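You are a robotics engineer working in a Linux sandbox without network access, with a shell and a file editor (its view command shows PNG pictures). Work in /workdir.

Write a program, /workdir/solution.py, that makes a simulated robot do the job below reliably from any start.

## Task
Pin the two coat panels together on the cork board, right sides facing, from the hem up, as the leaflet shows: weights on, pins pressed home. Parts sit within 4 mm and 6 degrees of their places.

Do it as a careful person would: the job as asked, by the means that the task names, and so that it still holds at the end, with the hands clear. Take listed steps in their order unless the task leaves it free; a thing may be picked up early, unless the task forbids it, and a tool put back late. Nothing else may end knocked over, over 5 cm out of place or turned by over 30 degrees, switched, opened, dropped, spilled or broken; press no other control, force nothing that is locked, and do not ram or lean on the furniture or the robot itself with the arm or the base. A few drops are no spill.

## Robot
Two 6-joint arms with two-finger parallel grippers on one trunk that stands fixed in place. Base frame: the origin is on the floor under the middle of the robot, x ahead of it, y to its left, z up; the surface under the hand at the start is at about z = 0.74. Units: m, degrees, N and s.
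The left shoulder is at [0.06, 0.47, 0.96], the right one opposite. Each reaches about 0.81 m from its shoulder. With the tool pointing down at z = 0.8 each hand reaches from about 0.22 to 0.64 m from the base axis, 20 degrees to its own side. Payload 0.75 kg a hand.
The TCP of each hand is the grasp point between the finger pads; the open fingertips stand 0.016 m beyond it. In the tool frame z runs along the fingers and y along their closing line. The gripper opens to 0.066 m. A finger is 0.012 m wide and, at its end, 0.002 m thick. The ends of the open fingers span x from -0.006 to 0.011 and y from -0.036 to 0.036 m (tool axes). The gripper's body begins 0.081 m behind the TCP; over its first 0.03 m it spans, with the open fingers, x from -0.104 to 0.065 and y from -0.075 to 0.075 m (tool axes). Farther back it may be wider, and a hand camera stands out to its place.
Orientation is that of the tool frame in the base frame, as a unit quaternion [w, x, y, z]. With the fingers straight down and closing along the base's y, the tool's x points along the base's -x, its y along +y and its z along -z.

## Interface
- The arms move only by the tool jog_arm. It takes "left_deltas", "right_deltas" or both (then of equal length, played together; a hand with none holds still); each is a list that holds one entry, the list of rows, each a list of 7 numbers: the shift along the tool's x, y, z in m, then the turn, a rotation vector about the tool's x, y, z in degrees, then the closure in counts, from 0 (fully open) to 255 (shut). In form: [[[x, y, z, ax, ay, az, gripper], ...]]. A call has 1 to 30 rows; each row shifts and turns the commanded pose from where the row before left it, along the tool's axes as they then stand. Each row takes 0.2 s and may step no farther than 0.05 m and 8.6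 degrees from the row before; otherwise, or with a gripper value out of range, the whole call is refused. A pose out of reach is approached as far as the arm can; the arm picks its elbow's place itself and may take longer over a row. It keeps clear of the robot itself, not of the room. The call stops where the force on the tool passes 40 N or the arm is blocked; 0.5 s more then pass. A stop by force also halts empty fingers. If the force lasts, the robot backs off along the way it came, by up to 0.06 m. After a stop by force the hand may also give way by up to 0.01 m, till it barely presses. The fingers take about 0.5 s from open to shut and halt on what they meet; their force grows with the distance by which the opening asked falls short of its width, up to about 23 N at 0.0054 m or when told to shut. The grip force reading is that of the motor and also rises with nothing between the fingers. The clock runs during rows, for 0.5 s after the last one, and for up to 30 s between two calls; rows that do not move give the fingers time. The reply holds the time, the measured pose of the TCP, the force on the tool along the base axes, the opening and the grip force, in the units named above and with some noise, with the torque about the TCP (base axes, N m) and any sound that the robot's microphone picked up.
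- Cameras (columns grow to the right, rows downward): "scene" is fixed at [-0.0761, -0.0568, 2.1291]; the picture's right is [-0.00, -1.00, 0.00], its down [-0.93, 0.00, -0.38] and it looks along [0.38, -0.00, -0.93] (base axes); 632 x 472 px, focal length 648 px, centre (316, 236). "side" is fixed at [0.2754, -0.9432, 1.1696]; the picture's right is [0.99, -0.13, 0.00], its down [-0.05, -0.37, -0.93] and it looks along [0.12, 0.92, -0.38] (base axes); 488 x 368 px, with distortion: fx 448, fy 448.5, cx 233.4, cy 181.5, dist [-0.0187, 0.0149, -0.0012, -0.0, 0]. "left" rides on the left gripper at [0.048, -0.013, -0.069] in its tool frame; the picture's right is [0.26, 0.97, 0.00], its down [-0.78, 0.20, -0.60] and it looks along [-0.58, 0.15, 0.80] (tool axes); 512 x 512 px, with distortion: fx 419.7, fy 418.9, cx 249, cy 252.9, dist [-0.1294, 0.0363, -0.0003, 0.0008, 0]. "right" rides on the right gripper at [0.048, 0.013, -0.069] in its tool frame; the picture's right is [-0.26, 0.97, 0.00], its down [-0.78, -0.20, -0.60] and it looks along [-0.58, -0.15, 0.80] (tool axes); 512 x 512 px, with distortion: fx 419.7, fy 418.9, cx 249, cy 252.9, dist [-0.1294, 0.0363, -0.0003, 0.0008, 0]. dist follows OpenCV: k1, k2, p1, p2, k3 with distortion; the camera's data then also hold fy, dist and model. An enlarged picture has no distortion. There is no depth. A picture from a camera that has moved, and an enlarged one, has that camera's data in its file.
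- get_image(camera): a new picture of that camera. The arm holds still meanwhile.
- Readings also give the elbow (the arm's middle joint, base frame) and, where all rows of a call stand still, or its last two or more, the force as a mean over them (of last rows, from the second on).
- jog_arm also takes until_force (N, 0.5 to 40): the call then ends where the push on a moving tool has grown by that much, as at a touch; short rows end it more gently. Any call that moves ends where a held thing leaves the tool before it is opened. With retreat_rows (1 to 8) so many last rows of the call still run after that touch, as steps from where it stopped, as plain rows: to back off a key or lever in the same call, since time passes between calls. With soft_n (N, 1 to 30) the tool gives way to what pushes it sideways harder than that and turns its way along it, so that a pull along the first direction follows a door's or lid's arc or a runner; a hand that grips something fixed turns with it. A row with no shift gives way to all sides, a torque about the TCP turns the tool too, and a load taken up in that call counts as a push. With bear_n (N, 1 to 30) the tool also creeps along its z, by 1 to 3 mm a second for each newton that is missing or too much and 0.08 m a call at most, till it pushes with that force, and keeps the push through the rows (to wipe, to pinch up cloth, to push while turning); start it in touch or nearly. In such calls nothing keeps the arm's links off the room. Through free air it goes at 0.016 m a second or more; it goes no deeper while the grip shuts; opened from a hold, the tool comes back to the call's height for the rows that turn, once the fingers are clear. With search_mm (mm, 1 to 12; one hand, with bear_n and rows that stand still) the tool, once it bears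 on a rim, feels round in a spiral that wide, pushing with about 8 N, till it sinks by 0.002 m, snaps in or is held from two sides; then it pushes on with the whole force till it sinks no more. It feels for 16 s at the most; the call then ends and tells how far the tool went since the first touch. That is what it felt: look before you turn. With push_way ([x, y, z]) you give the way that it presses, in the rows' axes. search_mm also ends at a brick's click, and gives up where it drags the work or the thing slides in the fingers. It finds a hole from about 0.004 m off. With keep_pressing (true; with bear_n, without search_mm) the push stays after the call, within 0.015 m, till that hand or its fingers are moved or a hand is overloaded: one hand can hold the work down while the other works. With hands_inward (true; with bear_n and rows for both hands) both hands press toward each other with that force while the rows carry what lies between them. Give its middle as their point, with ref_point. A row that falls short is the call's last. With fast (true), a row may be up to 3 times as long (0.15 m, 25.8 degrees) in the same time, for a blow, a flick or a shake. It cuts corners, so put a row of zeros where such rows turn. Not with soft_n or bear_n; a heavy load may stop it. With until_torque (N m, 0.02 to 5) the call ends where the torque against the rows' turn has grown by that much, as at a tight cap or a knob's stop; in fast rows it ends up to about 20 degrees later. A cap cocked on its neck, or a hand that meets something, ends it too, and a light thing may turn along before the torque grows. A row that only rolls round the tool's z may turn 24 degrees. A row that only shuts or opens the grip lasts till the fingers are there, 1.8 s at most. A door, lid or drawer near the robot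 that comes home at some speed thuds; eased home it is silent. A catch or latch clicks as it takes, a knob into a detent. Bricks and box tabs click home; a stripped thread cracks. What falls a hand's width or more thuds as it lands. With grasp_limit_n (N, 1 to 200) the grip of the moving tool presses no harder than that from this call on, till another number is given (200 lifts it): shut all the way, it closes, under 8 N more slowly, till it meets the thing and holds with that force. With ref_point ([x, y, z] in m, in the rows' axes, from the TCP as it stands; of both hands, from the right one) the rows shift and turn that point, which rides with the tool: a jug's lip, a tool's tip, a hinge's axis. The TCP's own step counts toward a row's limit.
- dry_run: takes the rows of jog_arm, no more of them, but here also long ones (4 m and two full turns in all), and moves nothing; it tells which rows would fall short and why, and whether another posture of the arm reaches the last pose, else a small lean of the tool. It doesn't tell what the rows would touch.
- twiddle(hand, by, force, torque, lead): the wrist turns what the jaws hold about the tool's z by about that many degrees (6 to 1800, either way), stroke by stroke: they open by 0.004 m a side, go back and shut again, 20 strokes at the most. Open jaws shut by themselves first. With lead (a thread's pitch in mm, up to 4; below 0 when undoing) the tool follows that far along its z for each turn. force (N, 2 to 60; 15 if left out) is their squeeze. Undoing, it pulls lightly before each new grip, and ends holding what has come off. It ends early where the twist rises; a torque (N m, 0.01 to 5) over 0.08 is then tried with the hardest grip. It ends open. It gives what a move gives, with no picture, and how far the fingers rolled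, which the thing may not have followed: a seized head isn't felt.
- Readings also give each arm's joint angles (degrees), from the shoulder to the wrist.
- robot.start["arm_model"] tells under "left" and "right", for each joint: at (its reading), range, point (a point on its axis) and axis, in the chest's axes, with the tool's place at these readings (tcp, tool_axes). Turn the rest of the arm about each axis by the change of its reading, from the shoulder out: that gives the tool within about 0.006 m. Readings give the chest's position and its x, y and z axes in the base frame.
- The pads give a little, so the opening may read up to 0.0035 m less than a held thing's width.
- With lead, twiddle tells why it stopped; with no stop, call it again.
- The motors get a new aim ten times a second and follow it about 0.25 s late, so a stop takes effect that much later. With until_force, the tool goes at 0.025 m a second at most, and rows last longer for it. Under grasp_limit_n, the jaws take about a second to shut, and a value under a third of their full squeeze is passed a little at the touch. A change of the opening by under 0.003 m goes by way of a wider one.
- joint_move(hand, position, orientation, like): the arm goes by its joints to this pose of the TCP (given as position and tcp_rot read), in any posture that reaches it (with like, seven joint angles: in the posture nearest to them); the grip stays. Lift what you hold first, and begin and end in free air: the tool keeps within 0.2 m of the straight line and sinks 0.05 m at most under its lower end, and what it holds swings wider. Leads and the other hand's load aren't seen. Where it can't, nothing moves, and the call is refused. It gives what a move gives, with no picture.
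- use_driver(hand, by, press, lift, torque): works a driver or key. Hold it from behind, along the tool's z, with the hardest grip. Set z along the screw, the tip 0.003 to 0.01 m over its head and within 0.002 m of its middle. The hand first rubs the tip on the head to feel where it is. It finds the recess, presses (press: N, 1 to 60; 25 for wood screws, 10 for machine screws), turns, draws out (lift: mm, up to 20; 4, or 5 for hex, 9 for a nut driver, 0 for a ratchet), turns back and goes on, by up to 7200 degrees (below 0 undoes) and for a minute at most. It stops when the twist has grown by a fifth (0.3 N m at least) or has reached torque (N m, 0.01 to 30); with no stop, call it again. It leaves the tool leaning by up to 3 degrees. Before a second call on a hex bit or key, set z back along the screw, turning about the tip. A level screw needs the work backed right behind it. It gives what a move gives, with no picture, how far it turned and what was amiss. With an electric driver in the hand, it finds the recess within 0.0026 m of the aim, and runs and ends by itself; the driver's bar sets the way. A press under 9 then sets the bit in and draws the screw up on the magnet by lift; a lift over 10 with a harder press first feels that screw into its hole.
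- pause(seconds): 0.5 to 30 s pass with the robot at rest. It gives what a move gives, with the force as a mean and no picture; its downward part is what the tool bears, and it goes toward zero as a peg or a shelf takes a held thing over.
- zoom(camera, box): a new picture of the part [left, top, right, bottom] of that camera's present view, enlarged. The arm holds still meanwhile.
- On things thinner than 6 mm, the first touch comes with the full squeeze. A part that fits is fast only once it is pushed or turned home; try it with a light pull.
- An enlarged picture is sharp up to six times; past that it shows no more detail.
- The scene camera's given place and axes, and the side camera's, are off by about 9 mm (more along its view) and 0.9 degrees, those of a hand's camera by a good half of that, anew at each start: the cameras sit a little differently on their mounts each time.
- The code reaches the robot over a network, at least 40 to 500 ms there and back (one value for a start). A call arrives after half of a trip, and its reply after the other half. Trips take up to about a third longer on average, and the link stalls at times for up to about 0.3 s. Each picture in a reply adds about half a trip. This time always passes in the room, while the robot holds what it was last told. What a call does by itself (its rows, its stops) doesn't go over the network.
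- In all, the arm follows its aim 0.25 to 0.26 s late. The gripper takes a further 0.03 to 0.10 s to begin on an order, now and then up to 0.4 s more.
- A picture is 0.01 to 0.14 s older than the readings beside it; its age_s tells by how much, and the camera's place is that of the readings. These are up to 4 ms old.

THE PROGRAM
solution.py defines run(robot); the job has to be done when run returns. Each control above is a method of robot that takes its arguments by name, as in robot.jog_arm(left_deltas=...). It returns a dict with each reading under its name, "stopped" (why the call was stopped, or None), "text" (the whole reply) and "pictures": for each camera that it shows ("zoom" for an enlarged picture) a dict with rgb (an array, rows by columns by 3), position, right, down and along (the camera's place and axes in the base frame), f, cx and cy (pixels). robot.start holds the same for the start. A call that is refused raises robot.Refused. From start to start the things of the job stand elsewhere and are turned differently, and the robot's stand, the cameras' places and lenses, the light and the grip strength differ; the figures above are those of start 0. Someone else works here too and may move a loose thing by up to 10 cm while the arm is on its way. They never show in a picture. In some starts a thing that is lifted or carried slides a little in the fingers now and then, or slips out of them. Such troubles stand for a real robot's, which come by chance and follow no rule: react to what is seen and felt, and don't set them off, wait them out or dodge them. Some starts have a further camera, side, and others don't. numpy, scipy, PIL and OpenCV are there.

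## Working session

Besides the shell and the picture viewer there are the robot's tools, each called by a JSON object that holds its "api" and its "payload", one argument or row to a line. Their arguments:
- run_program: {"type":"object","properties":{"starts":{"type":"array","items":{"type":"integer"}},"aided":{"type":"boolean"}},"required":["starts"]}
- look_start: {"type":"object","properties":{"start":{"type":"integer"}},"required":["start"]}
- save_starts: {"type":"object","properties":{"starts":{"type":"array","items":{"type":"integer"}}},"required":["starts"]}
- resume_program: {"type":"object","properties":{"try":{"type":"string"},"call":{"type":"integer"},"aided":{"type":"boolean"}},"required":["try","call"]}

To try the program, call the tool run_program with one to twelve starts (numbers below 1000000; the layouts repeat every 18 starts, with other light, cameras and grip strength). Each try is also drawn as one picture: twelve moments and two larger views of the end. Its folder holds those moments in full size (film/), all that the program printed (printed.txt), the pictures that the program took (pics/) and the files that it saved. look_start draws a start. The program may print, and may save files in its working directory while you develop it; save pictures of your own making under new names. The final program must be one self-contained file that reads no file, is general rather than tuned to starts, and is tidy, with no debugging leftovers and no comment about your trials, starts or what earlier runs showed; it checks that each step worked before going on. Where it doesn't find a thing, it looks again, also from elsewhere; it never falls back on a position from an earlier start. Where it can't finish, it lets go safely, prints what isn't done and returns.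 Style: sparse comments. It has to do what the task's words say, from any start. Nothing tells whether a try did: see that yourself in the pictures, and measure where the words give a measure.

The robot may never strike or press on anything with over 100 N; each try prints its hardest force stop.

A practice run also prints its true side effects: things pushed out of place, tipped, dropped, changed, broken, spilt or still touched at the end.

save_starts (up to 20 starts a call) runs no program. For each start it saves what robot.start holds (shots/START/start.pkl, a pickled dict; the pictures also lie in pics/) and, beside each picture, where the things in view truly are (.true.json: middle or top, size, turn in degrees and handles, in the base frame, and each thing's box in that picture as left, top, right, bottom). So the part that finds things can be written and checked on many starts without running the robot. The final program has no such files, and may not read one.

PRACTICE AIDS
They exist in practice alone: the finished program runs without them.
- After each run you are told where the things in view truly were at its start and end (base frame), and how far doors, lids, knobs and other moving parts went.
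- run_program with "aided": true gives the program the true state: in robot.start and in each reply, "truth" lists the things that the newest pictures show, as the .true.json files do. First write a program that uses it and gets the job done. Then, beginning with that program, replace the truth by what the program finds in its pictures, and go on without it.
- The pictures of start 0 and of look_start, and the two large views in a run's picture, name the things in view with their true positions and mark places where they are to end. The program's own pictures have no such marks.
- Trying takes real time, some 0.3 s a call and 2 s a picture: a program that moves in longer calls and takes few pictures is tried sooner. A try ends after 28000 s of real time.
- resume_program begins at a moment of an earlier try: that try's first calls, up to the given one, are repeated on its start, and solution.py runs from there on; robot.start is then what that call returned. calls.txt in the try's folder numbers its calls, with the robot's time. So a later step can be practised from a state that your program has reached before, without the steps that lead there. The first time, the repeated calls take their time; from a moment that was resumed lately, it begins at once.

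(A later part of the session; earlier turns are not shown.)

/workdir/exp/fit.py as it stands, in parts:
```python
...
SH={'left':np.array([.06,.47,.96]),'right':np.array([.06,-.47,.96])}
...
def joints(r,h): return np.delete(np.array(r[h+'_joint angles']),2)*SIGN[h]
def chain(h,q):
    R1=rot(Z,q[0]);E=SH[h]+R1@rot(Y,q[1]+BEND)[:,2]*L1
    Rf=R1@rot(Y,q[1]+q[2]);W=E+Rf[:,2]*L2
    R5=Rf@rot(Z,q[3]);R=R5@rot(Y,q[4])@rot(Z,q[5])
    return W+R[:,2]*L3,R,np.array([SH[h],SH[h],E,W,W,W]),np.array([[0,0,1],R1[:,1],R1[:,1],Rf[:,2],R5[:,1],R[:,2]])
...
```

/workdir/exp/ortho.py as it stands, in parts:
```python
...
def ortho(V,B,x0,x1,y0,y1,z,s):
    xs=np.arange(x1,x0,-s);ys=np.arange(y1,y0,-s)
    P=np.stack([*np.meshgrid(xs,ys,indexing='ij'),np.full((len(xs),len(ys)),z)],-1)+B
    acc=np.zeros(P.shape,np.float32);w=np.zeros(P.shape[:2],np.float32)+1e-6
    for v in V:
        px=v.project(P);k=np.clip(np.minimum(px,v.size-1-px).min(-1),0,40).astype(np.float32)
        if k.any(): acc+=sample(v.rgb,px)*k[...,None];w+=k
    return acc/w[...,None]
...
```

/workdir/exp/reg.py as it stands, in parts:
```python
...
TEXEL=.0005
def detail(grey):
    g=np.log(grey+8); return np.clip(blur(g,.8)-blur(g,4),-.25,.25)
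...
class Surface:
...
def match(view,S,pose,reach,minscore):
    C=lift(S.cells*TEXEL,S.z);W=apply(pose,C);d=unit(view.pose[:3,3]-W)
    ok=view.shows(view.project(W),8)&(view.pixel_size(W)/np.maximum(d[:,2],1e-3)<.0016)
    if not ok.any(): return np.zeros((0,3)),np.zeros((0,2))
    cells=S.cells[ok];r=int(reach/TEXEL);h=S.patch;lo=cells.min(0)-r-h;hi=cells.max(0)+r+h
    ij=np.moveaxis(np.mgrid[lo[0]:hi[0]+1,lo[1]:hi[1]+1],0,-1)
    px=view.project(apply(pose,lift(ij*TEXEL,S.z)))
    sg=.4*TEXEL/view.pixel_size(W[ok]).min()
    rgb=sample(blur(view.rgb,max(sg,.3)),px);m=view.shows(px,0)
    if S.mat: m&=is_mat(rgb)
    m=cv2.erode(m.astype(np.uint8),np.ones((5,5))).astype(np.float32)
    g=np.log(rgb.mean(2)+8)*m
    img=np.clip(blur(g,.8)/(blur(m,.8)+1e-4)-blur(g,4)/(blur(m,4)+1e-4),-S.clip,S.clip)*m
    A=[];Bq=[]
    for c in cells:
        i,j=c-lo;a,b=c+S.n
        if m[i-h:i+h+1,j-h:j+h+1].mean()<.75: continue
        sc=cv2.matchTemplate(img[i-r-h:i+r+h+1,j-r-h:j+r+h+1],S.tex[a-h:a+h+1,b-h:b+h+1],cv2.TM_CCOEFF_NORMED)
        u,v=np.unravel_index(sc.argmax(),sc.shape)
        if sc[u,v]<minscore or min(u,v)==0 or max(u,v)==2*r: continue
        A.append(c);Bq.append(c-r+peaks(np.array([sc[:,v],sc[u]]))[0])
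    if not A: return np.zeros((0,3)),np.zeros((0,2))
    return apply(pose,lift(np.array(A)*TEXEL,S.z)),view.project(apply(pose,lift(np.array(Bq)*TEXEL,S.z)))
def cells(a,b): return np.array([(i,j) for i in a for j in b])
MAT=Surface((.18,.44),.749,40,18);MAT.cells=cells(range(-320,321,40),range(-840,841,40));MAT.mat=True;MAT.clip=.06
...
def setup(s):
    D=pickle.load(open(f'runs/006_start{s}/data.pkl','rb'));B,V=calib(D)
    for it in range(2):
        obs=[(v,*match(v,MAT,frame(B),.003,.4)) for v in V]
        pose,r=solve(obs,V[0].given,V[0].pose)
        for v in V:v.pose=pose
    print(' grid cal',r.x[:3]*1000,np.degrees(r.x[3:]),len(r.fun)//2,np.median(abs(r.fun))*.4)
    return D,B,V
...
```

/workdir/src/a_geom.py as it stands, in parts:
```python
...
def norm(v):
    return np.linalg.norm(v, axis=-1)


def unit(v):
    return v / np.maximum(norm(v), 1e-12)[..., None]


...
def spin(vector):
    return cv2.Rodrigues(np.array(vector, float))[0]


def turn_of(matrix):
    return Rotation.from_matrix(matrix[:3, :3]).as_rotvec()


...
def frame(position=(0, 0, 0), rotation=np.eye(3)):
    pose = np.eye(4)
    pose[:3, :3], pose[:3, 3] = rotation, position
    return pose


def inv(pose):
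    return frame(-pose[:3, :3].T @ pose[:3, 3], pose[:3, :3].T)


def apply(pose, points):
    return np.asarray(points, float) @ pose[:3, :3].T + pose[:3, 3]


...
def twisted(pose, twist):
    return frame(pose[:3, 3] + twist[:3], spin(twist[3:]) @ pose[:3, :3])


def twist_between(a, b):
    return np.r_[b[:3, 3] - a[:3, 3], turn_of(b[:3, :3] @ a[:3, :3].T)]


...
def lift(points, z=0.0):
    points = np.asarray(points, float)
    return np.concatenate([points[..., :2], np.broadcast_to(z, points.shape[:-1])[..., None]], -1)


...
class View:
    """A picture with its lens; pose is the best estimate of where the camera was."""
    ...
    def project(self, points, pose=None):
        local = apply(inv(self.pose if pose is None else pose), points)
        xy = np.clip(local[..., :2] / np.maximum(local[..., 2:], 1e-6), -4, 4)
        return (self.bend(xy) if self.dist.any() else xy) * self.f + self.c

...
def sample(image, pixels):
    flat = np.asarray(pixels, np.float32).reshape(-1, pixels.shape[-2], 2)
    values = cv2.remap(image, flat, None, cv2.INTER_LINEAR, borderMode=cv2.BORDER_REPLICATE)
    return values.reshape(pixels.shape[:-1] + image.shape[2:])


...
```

View /workdir/tmp/a.png

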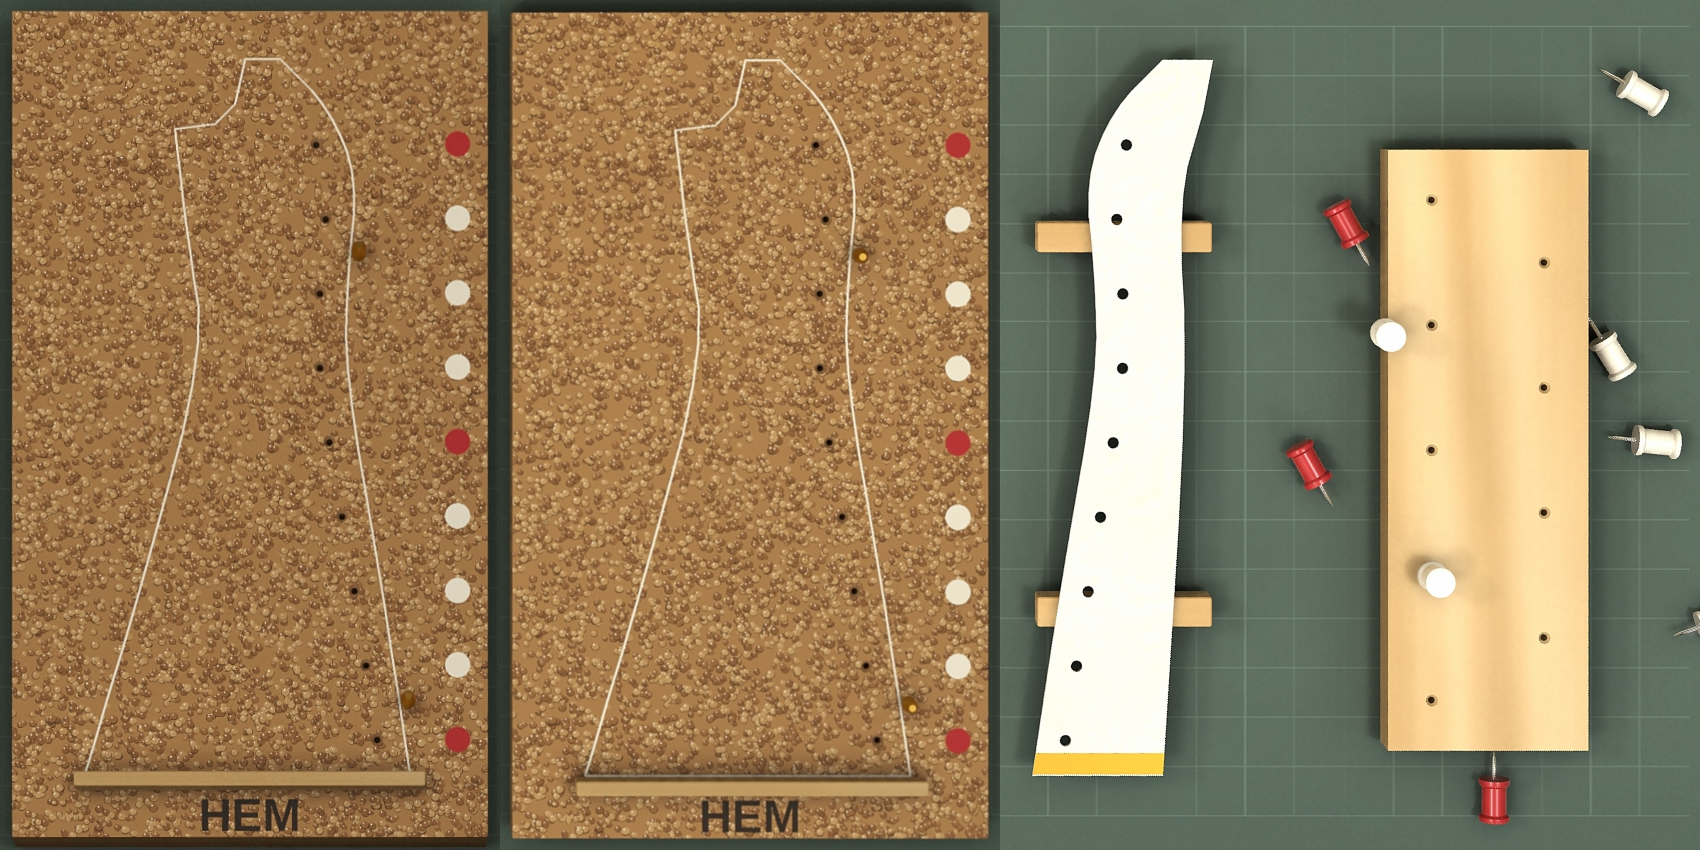

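```bash
cd /workdir; cat > exp/fit2.py <<'E'
import sys; sys.path.insert(0,'exp')
from fit import *
def grav(R,pts,ax):
    m=[(0.8,(pts[1]+pts[2])/2,2),(0.75,(pts[2]+pts[3])/2,3),(0.75,pts[3]+R@[-.01,0,.09],6)]
    return sum(np.where(np.arange(6)<n,(np.cross(x-pts,-Z*9.8*w)*ax).sum(1),0) for w,x,n in m)
def toolpose(r,h):
    q=r[h+'_tcp_rot']; return frame(r[h+'_position'],Rotation.from_quat([*q[1:],q[0]]).as_matrix())
OUT={}
for s in(0,9,14):
    D=pickle.load(open(f'tmp/cal{s}.pkl','rb'))
    for h in('right','left'):
        E=[d for d in D if d['h']==h]
        Ms=[inv(toolpose(d['r'],h))@d['given'] for d in E];M0=frame(np.mean([m[:3,3] for m in Ms],0),Rotation.from_matrix([m[:3,:3] for m in Ms]).mean().as_matrix())
        if s==0:print(M0[:3,3]*1000,turn_of(M0).round(4).tolist())
        for d in E:
            d['qq']=joints(d['r'],h);p,R,pts,ax=chain(h,d['qq']);d['tau']=grav(R,pts,ax);d['rest']=inv(frame(p,R))@d['given']@inv(M0)
        sig=np.r_[[.003]*3,[.003]*3,[.008]*3,[.01]*3,[.04]*6,[.003,.003,.003,.02,.02,.02],[.003]*3,.002,.002]
        def res(x):
            out=[]
            for d in E:
                p,R,pts,ax=chain(h,d['qq']+np.degrees(x[12:18]+x[18:24]*d['tau']+np.r_[0,0,0,x[24:27]*np.tanh(d['tau'][3:]/.02)]))
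                p=p+x[27]*unit(pts[2]-pts[1])+x[28]*ax[3]
                T=frame(SH[h]+x[:3],spin(x[3:6]))@frame(p-SH[h],R)@d['rest']@twisted(M0,x[6:12])
                out.append(twist_between(T,d['true'])/np.hypot(d['sd'],[.0001]*3+[.0003]*3))
            return np.r_[np.concatenate(out),x/sig]
        r=least_squares(res,np.zeros(len(sig)),x_scale=sig,loss='soft_l1',max_nfev=12)
        e=r.fun[:-len(sig)].reshape(-1,6)*np.array([np.hypot(d['sd'],[.0001]*3+[.0003]*3) for d in E])*np.r_[[1000]*3,[57.3]*3]
        x=r.x*1000
        print(s,h,'mad',np.median(abs(e),0)*1.48,'max',abs(e).max(0),[E[i]['k'] for i in np.nonzero(norm(e[:,:3])>1)[0]]);print('   base',x[:6],'cam',x[6:12],'\n   off',x[12:18],'sag',x[19:24],'play',x[24:27],'len',x[27:])
        OUT[s,h]=twisted(M0,r.x[6:12])
        ok=[d for d in E]
        dq=np.array([d['qq']-d['q'] for d in E]);sg=np.array([np.sign(d['q']-d['qprev']) for d in E]);tau=np.array([d['tau'] for d in E])
        if h=='right':
          tq=np.array([np.cross(ax,p-pts)@d['r'][h+'_force']+ax@d['r'][h+'_wrist_torque'] for d in E for p,R,pts,ax in [chain(h,d['qq'])]])
          for j in range(6):
            A=np.c_[np.ones(len(E)),tau[:,j],sg[:,j]];c=least_squares(lambda c:A@c-dq[:,j],np.zeros(3),loss='cauchy',f_scale=.2)
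            A2=np.c_[np.ones(len(E)),tau[:,j],tq[:,j]];c2=least_squares(lambda c:A2@c-dq[:,j],np.zeros(3),loss='cauchy',f_scale=.2)
            print('     j',j,'const,tau,sign',c.x,np.median(abs(c.fun)).round(2),'| torque',c2.x,np.median(abs(c2.fun)).round(2),np.median(abs(tq[:,j])).round(2))
pickle.dump(OUT,open('tmp/mounts.pkl','wb'))
E
python3 exp/fit2.py
```

```text
[ 47.8   12.9  -69.03] [-0.4481, -0.5828, 1.7602]
0 right mad [0.43 0.53 0.32 0.14 0.11 0.08] max [0.92 1.71 1.   0.47 0.27 0.11] [0, 1, 2, 11, 13, 16, 43, 49, 55]
   base [ 3.41 -1.77 -0.26  2.32  2.91 -0.08] cam [  5.25   3.55 -11.93  -0.08   2.22   1.  ] 
   off [-13.53  -1.29  -4.45  46.38  11.12  15.98] sag [ 0.22 -0.01  2.47 -4.25 -0.39] play [ 0.08 -0.04 -0.44] len [-0.21  0.3 ]
     j 0 const,tau,sign [-0.01  0.   -0.18] 0.05 | torque [-0.04 -0.    0.16] 0.12 0.29
     j 1 const,tau,sign [-0.25  0.25 -1.35] 0.1 | torque [ 4.73 -0.53  0.09] 0.54 0.66
     j 2 const,tau,sign [ 0.93 -0.24 -0.56] 0.13 | torque [0.02 0.06 0.22] 0.14 2.8
     j 3 const,tau,sign [-0.04  0.92 -0.19] 0.13 | torque [-0.    1.86  0.19] 0.14 0.1
     j 4 const,tau,sign [ 0.04  0.85 -0.28] 0.14 | torque [ 0.03  1.27 -0.13] 0.14 1.91
     j 5 const,tau,sign [-0.04 -7.85 -0.28] 0.11 | torque [ -0.07 -59.93   6.47] 0.21 0.02
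[ 47.85 -12.35 -68.59] [-0.5439, -0.4182, 1.2647]
0 left mad [0.49 0.51 0.33 0.24 0.1  0.07] max [1.26 2.42 1.47 0.53 0.27 0.21] [63, 73, 77, 81, 82, 83, 85, 88]
   base [-0.53 -0.11  0.19  0.17 -0.14 -0.01] cam [ 4.15  2.89 -3.78 -0.15 -1.7  -2.18] 
   off [ -2.06  -4.34   4.24   4.97  -6.88 -30.19] sag [ 0.2   0.11  0.65 -0.77 -0.  ] play [ 0.05 -0.07 -0.01] len [ 0.03 -0.17]
9 right mad [0.42 0.93 0.36 0.45 0.22 0.18] max [1.08 5.82 6.   0.87 0.67 0.44] [3, 7, 10, 12, 16, 19, 21, 30, 33, 34, 39, 40, 41, 42, 44, 56]
   base [ 0.72 -0.1   0.   -0.1  -0.05  0.05] cam [-3.2   1.02  1.49  4.67  0.52 -4.39] 
   off [  8.68   4.42  -3.82 -28.44  -2.65 -68.27] sag [ 0.13 -0.08 -0.05 -0.01 -0.  ] play [ 0.03  0.   -0.  ] len [0.07 0.1 ]
     j 0 const,tau,sign [-0.    0.01 -0.18] 0.05 | torque [-0.04  0.98  0.14] 0.14 0.34
     j 1 const,tau,sign [-0.42  0.28 -1.36] 0.08 | torque [-0.43  0.12 -0.09] 0.53 0.74
     j 2 const,tau,sign [ 0.85 -0.2  -0.42] 0.13 | torque [-1.39  0.48  0.18] 0.11 2.15
     j 3 const,tau,sign [-0.03  0.6  -0.2 ] 0.1 | torque [ 0.02  1.54 -0.16] 0.12 0.09
     j 4 const,tau,sign [ 0.04  0.19 -0.23] 0.13 | torque [-0.01  0.61 -0.09] 0.19 1.55
     j 5 const,tau,sign [ -0.02 -28.88  -0.26] 0.12 | torque [ 0.01 24.24  6.08] 0.17 0.03
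9 left mad [0.44 0.72 0.37 0.2  0.09 0.05] max [0.68 1.23 0.74 0.38 0.21 0.1 ] [77, 88]
   base [ 2.91  2.79  0.27 -2.6   3.32  0.07] cam [-0.9  -0.83 -1.36  5.42 -9.53  2.86] 
   off [ 13.35   0.52  -9.01 -45.23  28.15  45.56] sag [ 0.13 -0.43  1.82  0.28  0.17] play [0.53 0.26 0.19] len [-0.08 -0.44]
14 right mad [0.87 1.   0.54 0.4  0.16 0.1 ] max [2.19 5.33 2.67 1.11 0.28 0.15] [1, 2, 3, 4, 5, 8, 9, 10, 12, 14, 15, 16, 17, 18, 20, 22, 23, 25, 29, 30, 31, 32, 34, 35, 37, 43, 45, 49, 53, 56]
   base [ 0.16  1.17  0.2  -0.19 -0.13  0.07] cam [-7.06  3.57  0.79 -0.87 -0.41  2.17] 
   off [ 12.01   7.7  -12.87 -41.21   7.64  41.28] sag [ 0.47 -0.26  0.8  -0.11  0.01] play [ 0.04 -0.01  0.01] len [0.43 0.34]
     j 0 const,tau,sign [-0.    0.   -0.17] 0.05 | torque [-0.05  0.12  0.08] 0.14 0.44
     j 1 const,tau,sign [-0.33  0.26 -1.36] 0.14 | torque [ 5.95 -0.6  -0.39] 0.7 0.56
     j 2 const,tau,sign [-0.4   0.2  -0.49] 0.15 | torque [-1.25  0.46  0.19] 0.2 2.59
     j 3 const,tau,sign [ 0.02  0.97 -0.2 ] 0.1 | torque [0.07 1.67 0.08] 0.13 0.13
     j 4 const,tau,sign [ 0.04  0.31 -0.25] 0.09 | torque [ 0.02  0.36 -0.12] 0.16 1.99
     j 5 const,tau,sign [ -0.02 -17.25  -0.3 ] 0.1 | torque [-0.01 86.73  4.6 ] 0.16 0.02
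14 left mad [1.57 1.16 0.68 0.22 0.26 0.15] max [5.55 3.76 1.77 0.46 0.73 0.44] [60, 61, 63, 66, 67, 68, 70, 71, 72, 73, 75, 76, 77, 79, 81, 84, 85, 87]
   base [ 0.59 -0.08  0.01 -0.13  0.21  0.11] cam [ 2.59  2.86  2.15 -0.88 -0.07  0.04] 
   off [ 18.99  10.87   1.15 -25.06  26.58   4.81] sag [-0.08 -0.    0.41 -0.3   0.01] play [ 0.09 -0.04  0.01] len [-0.01  0.2 ]
```

```bash
cd /workdir; cat >> src/a_geom.py <<'E'


def fit(residuals, x, sigma, centre=0.0, rounds=6, scale=2.0):
    """Robust Gauss-Newton with a Gaussian prior. Returns the fit, its residuals and covariance."""
    x, sigma = np.array(x, float), np.asarray(sigma, float)
    for k in range(rounds):
        r = residuals(x)
        jacobian = np.array([(residuals(x + step * 1e-4) - r) / 1e-4 for step in np.diag(sigma)]).T
        width = max(scale, 3 * np.median(abs(r))) if len(r) and k < rounds - 2 else scale
        weighted = jacobian.T / (1 + (r / width) ** 2)
        covariance = np.linalg.inv(weighted @ jacobian + np.eye(len(x)))
        x = x - sigma * (covariance @ (weighted @ r + (x - centre) / sigma))
    return x, residuals(x), covariance * np.outer(sigma, sigma)
E
cat > exp/ba.py <<'E'
import sys; sys.path.insert(0,'exp')
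from reg import *
for s in(0,14):
    D,B,V=setup(s);C=pickle.load(open(f'tmp/cal{s}.pkl','rb'))
    K=Surface((.165,.095),.764,32,16);K.cells=cells(range(-312,313,39),range(-172,173,43));K.mat=False;K.clip=.25
    K.tex=detail(ortho(V,B,-.16525,.165,-.09525,.095,.764,TEXEL)[::-1,::-1].mean(2))
    obs=[]
    for d in C:
        if d['h']!='right':continue
        v=View(D['hand'][d['k']]['pic']);v.pose=d['true'];a=match(v,K,frame(B),.003,.6);b=match(v,MAT,frame(B),.004,.4)
        obs.append((v,a,b,d))
    f0,c0,d0=obs[0][0].f.copy(),obs[0][0].c.copy(),obs[0][0].dist.copy()
    sel=obs[::2]
    def res(x):
        out=[]
        for i,(v,a,b,d) in enumerate(sel):
            v.f=f0+x[:2];v.c=c0+x[2:4];v.dist=d0+np.r_[x[4:8],0];T=twisted(d['true'],x[9+6*i:15+6*i])
            out+=[(v.project(a[0]+Z*x[8],T)-a[1]).ravel()/.1,(v.project(b[0],T)-b[1]).ravel()/.6]
        return np.concatenate(out)
    sig=np.r_[[10]*4,.05,.05,.005,.005,.003,[.02]*6*len(sel)]
    x,r,c=fit(res,0*sig,sig);print(x[:4],x[4:9]*1000,np.median(abs(r)))
E
python3 exp/ba.py
python3 - <<'E'
import re
s=open('/workdir/exp/fit2.py').read()
s=s[:s.index("        ok=[d for d")]+"pickle.dump(OUT,open('tmp/mounts.pkl','wb'))\n"
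s=s.replace("return np.r_[np.concatenate(out),x/sig]","return np.concatenate(out)")
s=s.replace("r=least_squares(res,np.zeros(len(sig)),x_scale=sig,loss='soft_l1',max_nfev=12)","import types,a_geom;x,f,c=a_geom.fit(res,0*sig,sig);r=types.SimpleNamespace(x=x,fun=np.r_[f,x])")
s=s.replace(".002,.002]",".002,.002,[.01]*12]").replace("x[12:18]+","x[12:18]+x[29:35]*np.sin(np.radians(d['qq']))+x[35:41]*np.cos(np.radians(d['qq']))+").replace("'len',x[27:]","'len',x[27:29],'\\n   sin',x[29:35],'cos',x[35:]")
open('/workdir/exp/fit2.py','w').write(s)
E
python3 exp/fit2.py
```

```text
cam err [-16.88  -5.13   5.25] [ 0.01 -0.22  0.35] res mm 0.17001302260597623 [0. 0. 0. 0. 0.]
 grid cal [-4.34 -4.66  9.04] [-0.    0.26  0.35] 630 0.17400932047442552
[0.39 0.34 0.33 0.41] [ 1.19 -1.41  0.25  0.2   0.86] 0.3873625120969848
cam err [ 7.15 -2.1   1.85] [-0.24 -0.39 -0.93] res mm 0.19221071430408632 [0. 0. 0. 0. 0.]
 grid cal [ 4.89 -0.45  1.14] [-0.31 -0.51 -0.92] 639 0.32187340979828605
[ 0.03  0.08 -0.23  0.19] [0.17 0.08 0.37 0.07 0.95] 0.35674060299726307
[ 47.8   12.9  -69.03] [-0.4481, -0.5828, 1.7602]
0 right mad [0.5  0.52 0.24 0.14 0.08 0.02] max [1.29 1.66 0.7  0.38 0.28 0.11] [11, 49, 55]
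   base [ 4.76 -0.43 -2.03 -3.43 10.98 -0.05] cam [  5.4    3.48 -12.75  -0.15   1.64  -1.33] 
   off [-9.01 -8.53 -8.64 44.83 11.27 19.29] sag [-0.26 -0.07 -3.38 -5.48 -2.96] play [ 0.42  0.35 -3.34] len [-0.92 -1.26] 
   sin [-2.39  2.91  3.22  1.27  2.25  0.76] cos [-3.82 -2.05 -1.17 -0.07  0.87 -0.84]
[ 47.85 -12.35 -68.59] [-0.5439, -0.4182, 1.2647]
0 left mad [0.31 0.42 0.19 0.09 0.08 0.02] max [1.56 1.2  0.38 0.43 0.26 0.17] [63, 73, 83]
   base [ 1.76 -4.45 -1.17  9.06  4.72 -0.05] cam [ 4.57  2.79 -7.16 -0.6  -3.07 -1.69] 
   off [ -8.46  -5.08  -1.9    3.42  -4.14 -28.45] sag [ 0.01 -2.35  0.01 -0.54  1.89] play [-0.95 -0.54  2.09] len [-2.35 -3.96] 
   sin [-4.01  4.48  6.75  1.77  1.63  1.2 ] cos [ 8.14 -2.79 -4.42  0.16 -1.62  0.65]
9 right mad [0.36 0.49 0.26 0.16 0.06 0.03] max [1.   3.35 4.78 0.94 0.16 0.09] [0, 11, 13, 19, 21, 27, 33, 42, 56]
   base [ 3.5   2.14  0.21 -8.58  4.83  0.05] cam [-2.89  0.86  0.61 11.78 -0.04 -8.08] 
   off [  8.23   3.93  -4.8  -22.8    1.85 -64.19] sag [-0.34 -1.02 -7.28 -2.05 -0.33] play [ 0.11  0.16 -0.35] len [-0.7  -2.29] 
   sin [-0.82  0.18  4.39 -1.51 -1.08 -0.4 ] cos [ 2.27 -3.59 -2.64 -1.58 -2.37 -0.11]
9 left mad [0.45 0.47 0.22 0.16 0.08 0.02] max [0.84 0.8  0.66 0.3  0.19 0.07] [62, 65]
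   base [ 3.81  2.26  0.17 -0.35  9.24  0.07] cam [ -0.58  -0.99  -2.67   5.37 -10.1    2.01] 
   off [ 11.76  -0.23  -0.14 -36.36  23.73  45.08] sag [-0.42 -3.69 -1.14  6.59 -0.03] play [ 0.34 -0.84 -0.01] len [-1.06 -1.  ] 
   sin [-1.88  3.08 -1.33  0.79  2.94 -0.66] cos [-1.39  0.91 -0.61 -7.41  3.76  0.19]
14 right mad [0.27 0.5  0.25 0.15 0.04 0.03] max [0.94 3.06 3.43 0.66 0.17 0.08] [6, 16, 20, 26, 33, 47]
   base [ 4.18  3.88  0.34 -8.64  9.88  0.05] cam [-7.15  3.74  1.26 -1.55 -2.26  0.33] 
   off [  8.26  -5.65  -0.24 -49.88  11.21  47.66] sag [-1.21 -0.67 -8.19 -7.62 -2.41] play [-0.07 -0.62 -2.66] len [-0.82 -0.87] 
   sin [ 5.31  6.02 -0.07 -3.64 -6.16 -0.18] cos [5.63 2.74 2.04 4.69 3.37 0.02]
14 left mad [0.2  0.4  0.11 0.07 0.03 0.01] max [0.75 0.82 0.41 0.3  0.21 0.06] [70]
   base [5.95 3.33 1.24 0.66 2.37 0.02] cam [ 1.09  2.64  7.53 -4.66 -1.85 -0.1 ] 
   off [  3.01  12.16  -9.23 -23.6   49.4   -7.01] sag [ 0.26 -0.63 -5.67 -1.08  0.83] play [0.09 0.32 0.94] len [-0.14  0.28] 
   sin [-5.64 -7.62  6.27  1.49 -8.67 -0.33] cos [-0.48 -7.29  0.34 -2.08 -3.46  0.48]
```

```bash
cd /workdir; sed -i 's/\.764/.765/g' exp/{reg,ortho,ba}.py; python3 - <<'E'
s=open('/workdir/exp/reg.py').read()
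s=s.replace("    return apply(pose,lift(np.array(A)*TEXEL,S.z)),","    A=np.array(A,float)\n    if S.mat: A[:,1]+=2*((.3+.47-.2344*(A[:,1]+840)/40)%.8594-.47);A[:,0]+=.84*(A[:,0]==80)\n    return apply(pose,lift(np.array(A)*TEXEL,S.z)),")
open('/workdir/exp/reg.py','w').write(s)
E
python3 exp/reg.py | grep grid; python3 exp/ba.py | grep -v ca; python3 exp/fit2.py | grep -v sin
```

```text
 grid cal [-4.4  -5.23  9.  ] [0.01 0.26 0.35] 630 0.08034255633532439
 grid cal [ 6.29 -8.26  1.21] [-0.11  0.57 -0.02] 770 0.06378763779366636
 grid cal [ 5.13 -1.24  0.97] [-0.27 -0.49 -0.93] 639 0.06122390870851291
[0.25 0.18 0.18 0.29] [ 0.67 -0.99  0.16  0.1   0.01] 0.21377865277955266
[-0.33 -0.27 -0.16 -0.18] [0.07 0.13 0.36 0.12 0.04] 0.20949799930136237
[ 47.8   12.9  -69.03] [-0.4481, -0.5828, 1.7602]
0 right mad [0.14 0.13 0.12 0.03 0.01 0.01] max [0.38 0.35 0.33 0.08 0.06 0.05] []
   base [ 2.72 -2.16 -0.88  2.81  6.13 -0.06] cam [  4.85   3.59 -11.79  -0.26   3.16   3.02] 
   off [-10.47  -0.66  -6.63  42.14  10.92  14.44] sag [-0.15 -0.   -0.11 -0.74  0.01] play [ 0.05 -0.09 -0.01] len [0.13 0.09] 
[ 47.85 -12.35 -68.59] [-0.5439, -0.4182, 1.2647]
0 left mad [0.12 0.09 0.15 0.02 0.02 0.01] max [0.38 0.36 0.27 0.13 0.08 0.04] []
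   base [-2.23 -0.56  0.28  0.49 -1.63 -0.02] cam [ 3.89  2.91 -5.08  0.31 -0.64 -3.44] 
   off [ -3.4    1.55   3.68   2.46  -5.73 -25.48] sag [-0.48 -1.32 -1.45  1.38  0.8 ] play [0.11 0.06 0.9 ] len [-0.06 -0.3 ] 
9 right mad [0.19 0.14 0.11 0.04 0.02 0.02] max [0.53 0.26 0.35 0.09 0.1  0.05] []
   base [ 1.88  1.3   0.38 -1.09 -0.45  0.04] cam [-3.42  0.7   1.99 11.74  0.83 -7.62] 
   off [  7.07   2.25   0.45 -23.16  -2.08 -66.52] sag [-0.02  0.15  1.98  1.71  0.66] play [-0.08  0.07  0.75] len [ 0.21 -0.12] 
9 left mad [0.12 0.17 0.12 0.02 0.04 0.01] max [0.39 0.37 0.22 0.05 0.08 0.05] []
   base [ 3.27  2.24 -0.1  -3.59  7.63  0.08] cam [-1.07 -0.68 -1.82  6.13 -8.84  2.69] 
   off [ 14.29  -4.76  -6.22 -39.42  29.15  45.43] sag [ 0.02 -0.59 -2.32 -0.02 -0.07] play [ 0.18  0.09 -0.09] len [-0.8  -0.05] 
14 right mad [0.16 0.1  0.11 0.02 0.03 0.02] max [0.44 0.33 0.25 0.08 0.07 0.05] []
   base [ 3.02  3.45  0.84 -2.86  7.44  0.07] cam [-7.76  3.85  2.12 -1.4  -1.54  7.17] 
   off [ 12.46  -8.73   1.99 -49.05   5.61  38.91] sag [ 0.23 -0.14 -1.02 -1.79  0.31] play [-0.07  0.08  0.36] len [-0.76 -0.14] 
14 left mad [0.15 0.07 0.13 0.02 0.02 0.01] max [0.58 0.39 0.37 0.15 0.05 0.05] []
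   base [ 7.06  2.26  2.18 -4.65 -2.33  0.07] cam [ 0.72  2.44  8.19 -4.67 -0.6  -1.95] 
   off [ 12.45   7.07  -1.5  -26.92  41.12  -5.68] sag [ 0.41  0.21 -3.37  0.74  0.35] play [0.13 0.1  0.4 ] len [-1.03  0.7 ] 
```

```bash
cd /workdir; cat > exp/tips.py <<'E'
import sys,json; sys.path.insert(0,'exp')
import fit as F
from fit import *
from a_geom import fit as gn
M=pickle.load(open('tmp/mounts.pkl','rb'))
rows=[]
for s in (0,9,14):
    D=pickle.load(open(f'runs/006_start{s}/data.pkl','rb'));ims=[]
    for h in('right','left'):
        P=[d['pic'] for d in D['hand'] if d['h']==h];v=View(P[0]);v.rgb=np.mean([p['rgb'] for p in P],0).astype(np.float32);v.pose=M[s,h]
        y=-.033 if h=='right' else .033
        zz,xx=np.mgrid[-.01:.022:.0001,-.016:.016:.0001]
        o=sample(v.rgb,v.project(np.stack([xx,xx*0+y,zz],-1)))*1.6
        o[::50]=[0,200,0];o[:,10::50]=[0,200,0];o[100]=[255,0,0];o[:,160]=[255,0,0];ims.append(o)
    rows.append(np.hstack(ims))
cv2.imwrite('tmp/a.png',np.hstack(rows).clip(0,255).astype(np.uint8)[...,::-1])
E=[d for s in(0,9,14) for d in pickle.load(open(f'tmp/cal{s}.pkl','rb'))]
def res(x):
    F.L1,F.L2,F.L3,F.BEND=.30594+x[0],.3+x[1],.1998+x[2],11.31+x[3]
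    return np.concatenate([(lambda c:c[0]+c[1]@[x[4],x[5],0]+Z*x[6])(F.chain(d['h'],joints(d['r'],d['h'])))-d['r'][d['h']+'_position'] for d in E])/.0003
x,r,c=gn(res,np.zeros(7),[.001]*3+[.2]+[.001]*3);print(x*1000,np.sqrt(np.diag(c))*1000)
E
python3 exp/tips.py
```

```text
[  0.02  -0.12  -0.15 -69.39  -0.06  -0.02  -0.15] [ 0.08  0.06  0.07 14.81  0.02  0.02  0.1 ]
```

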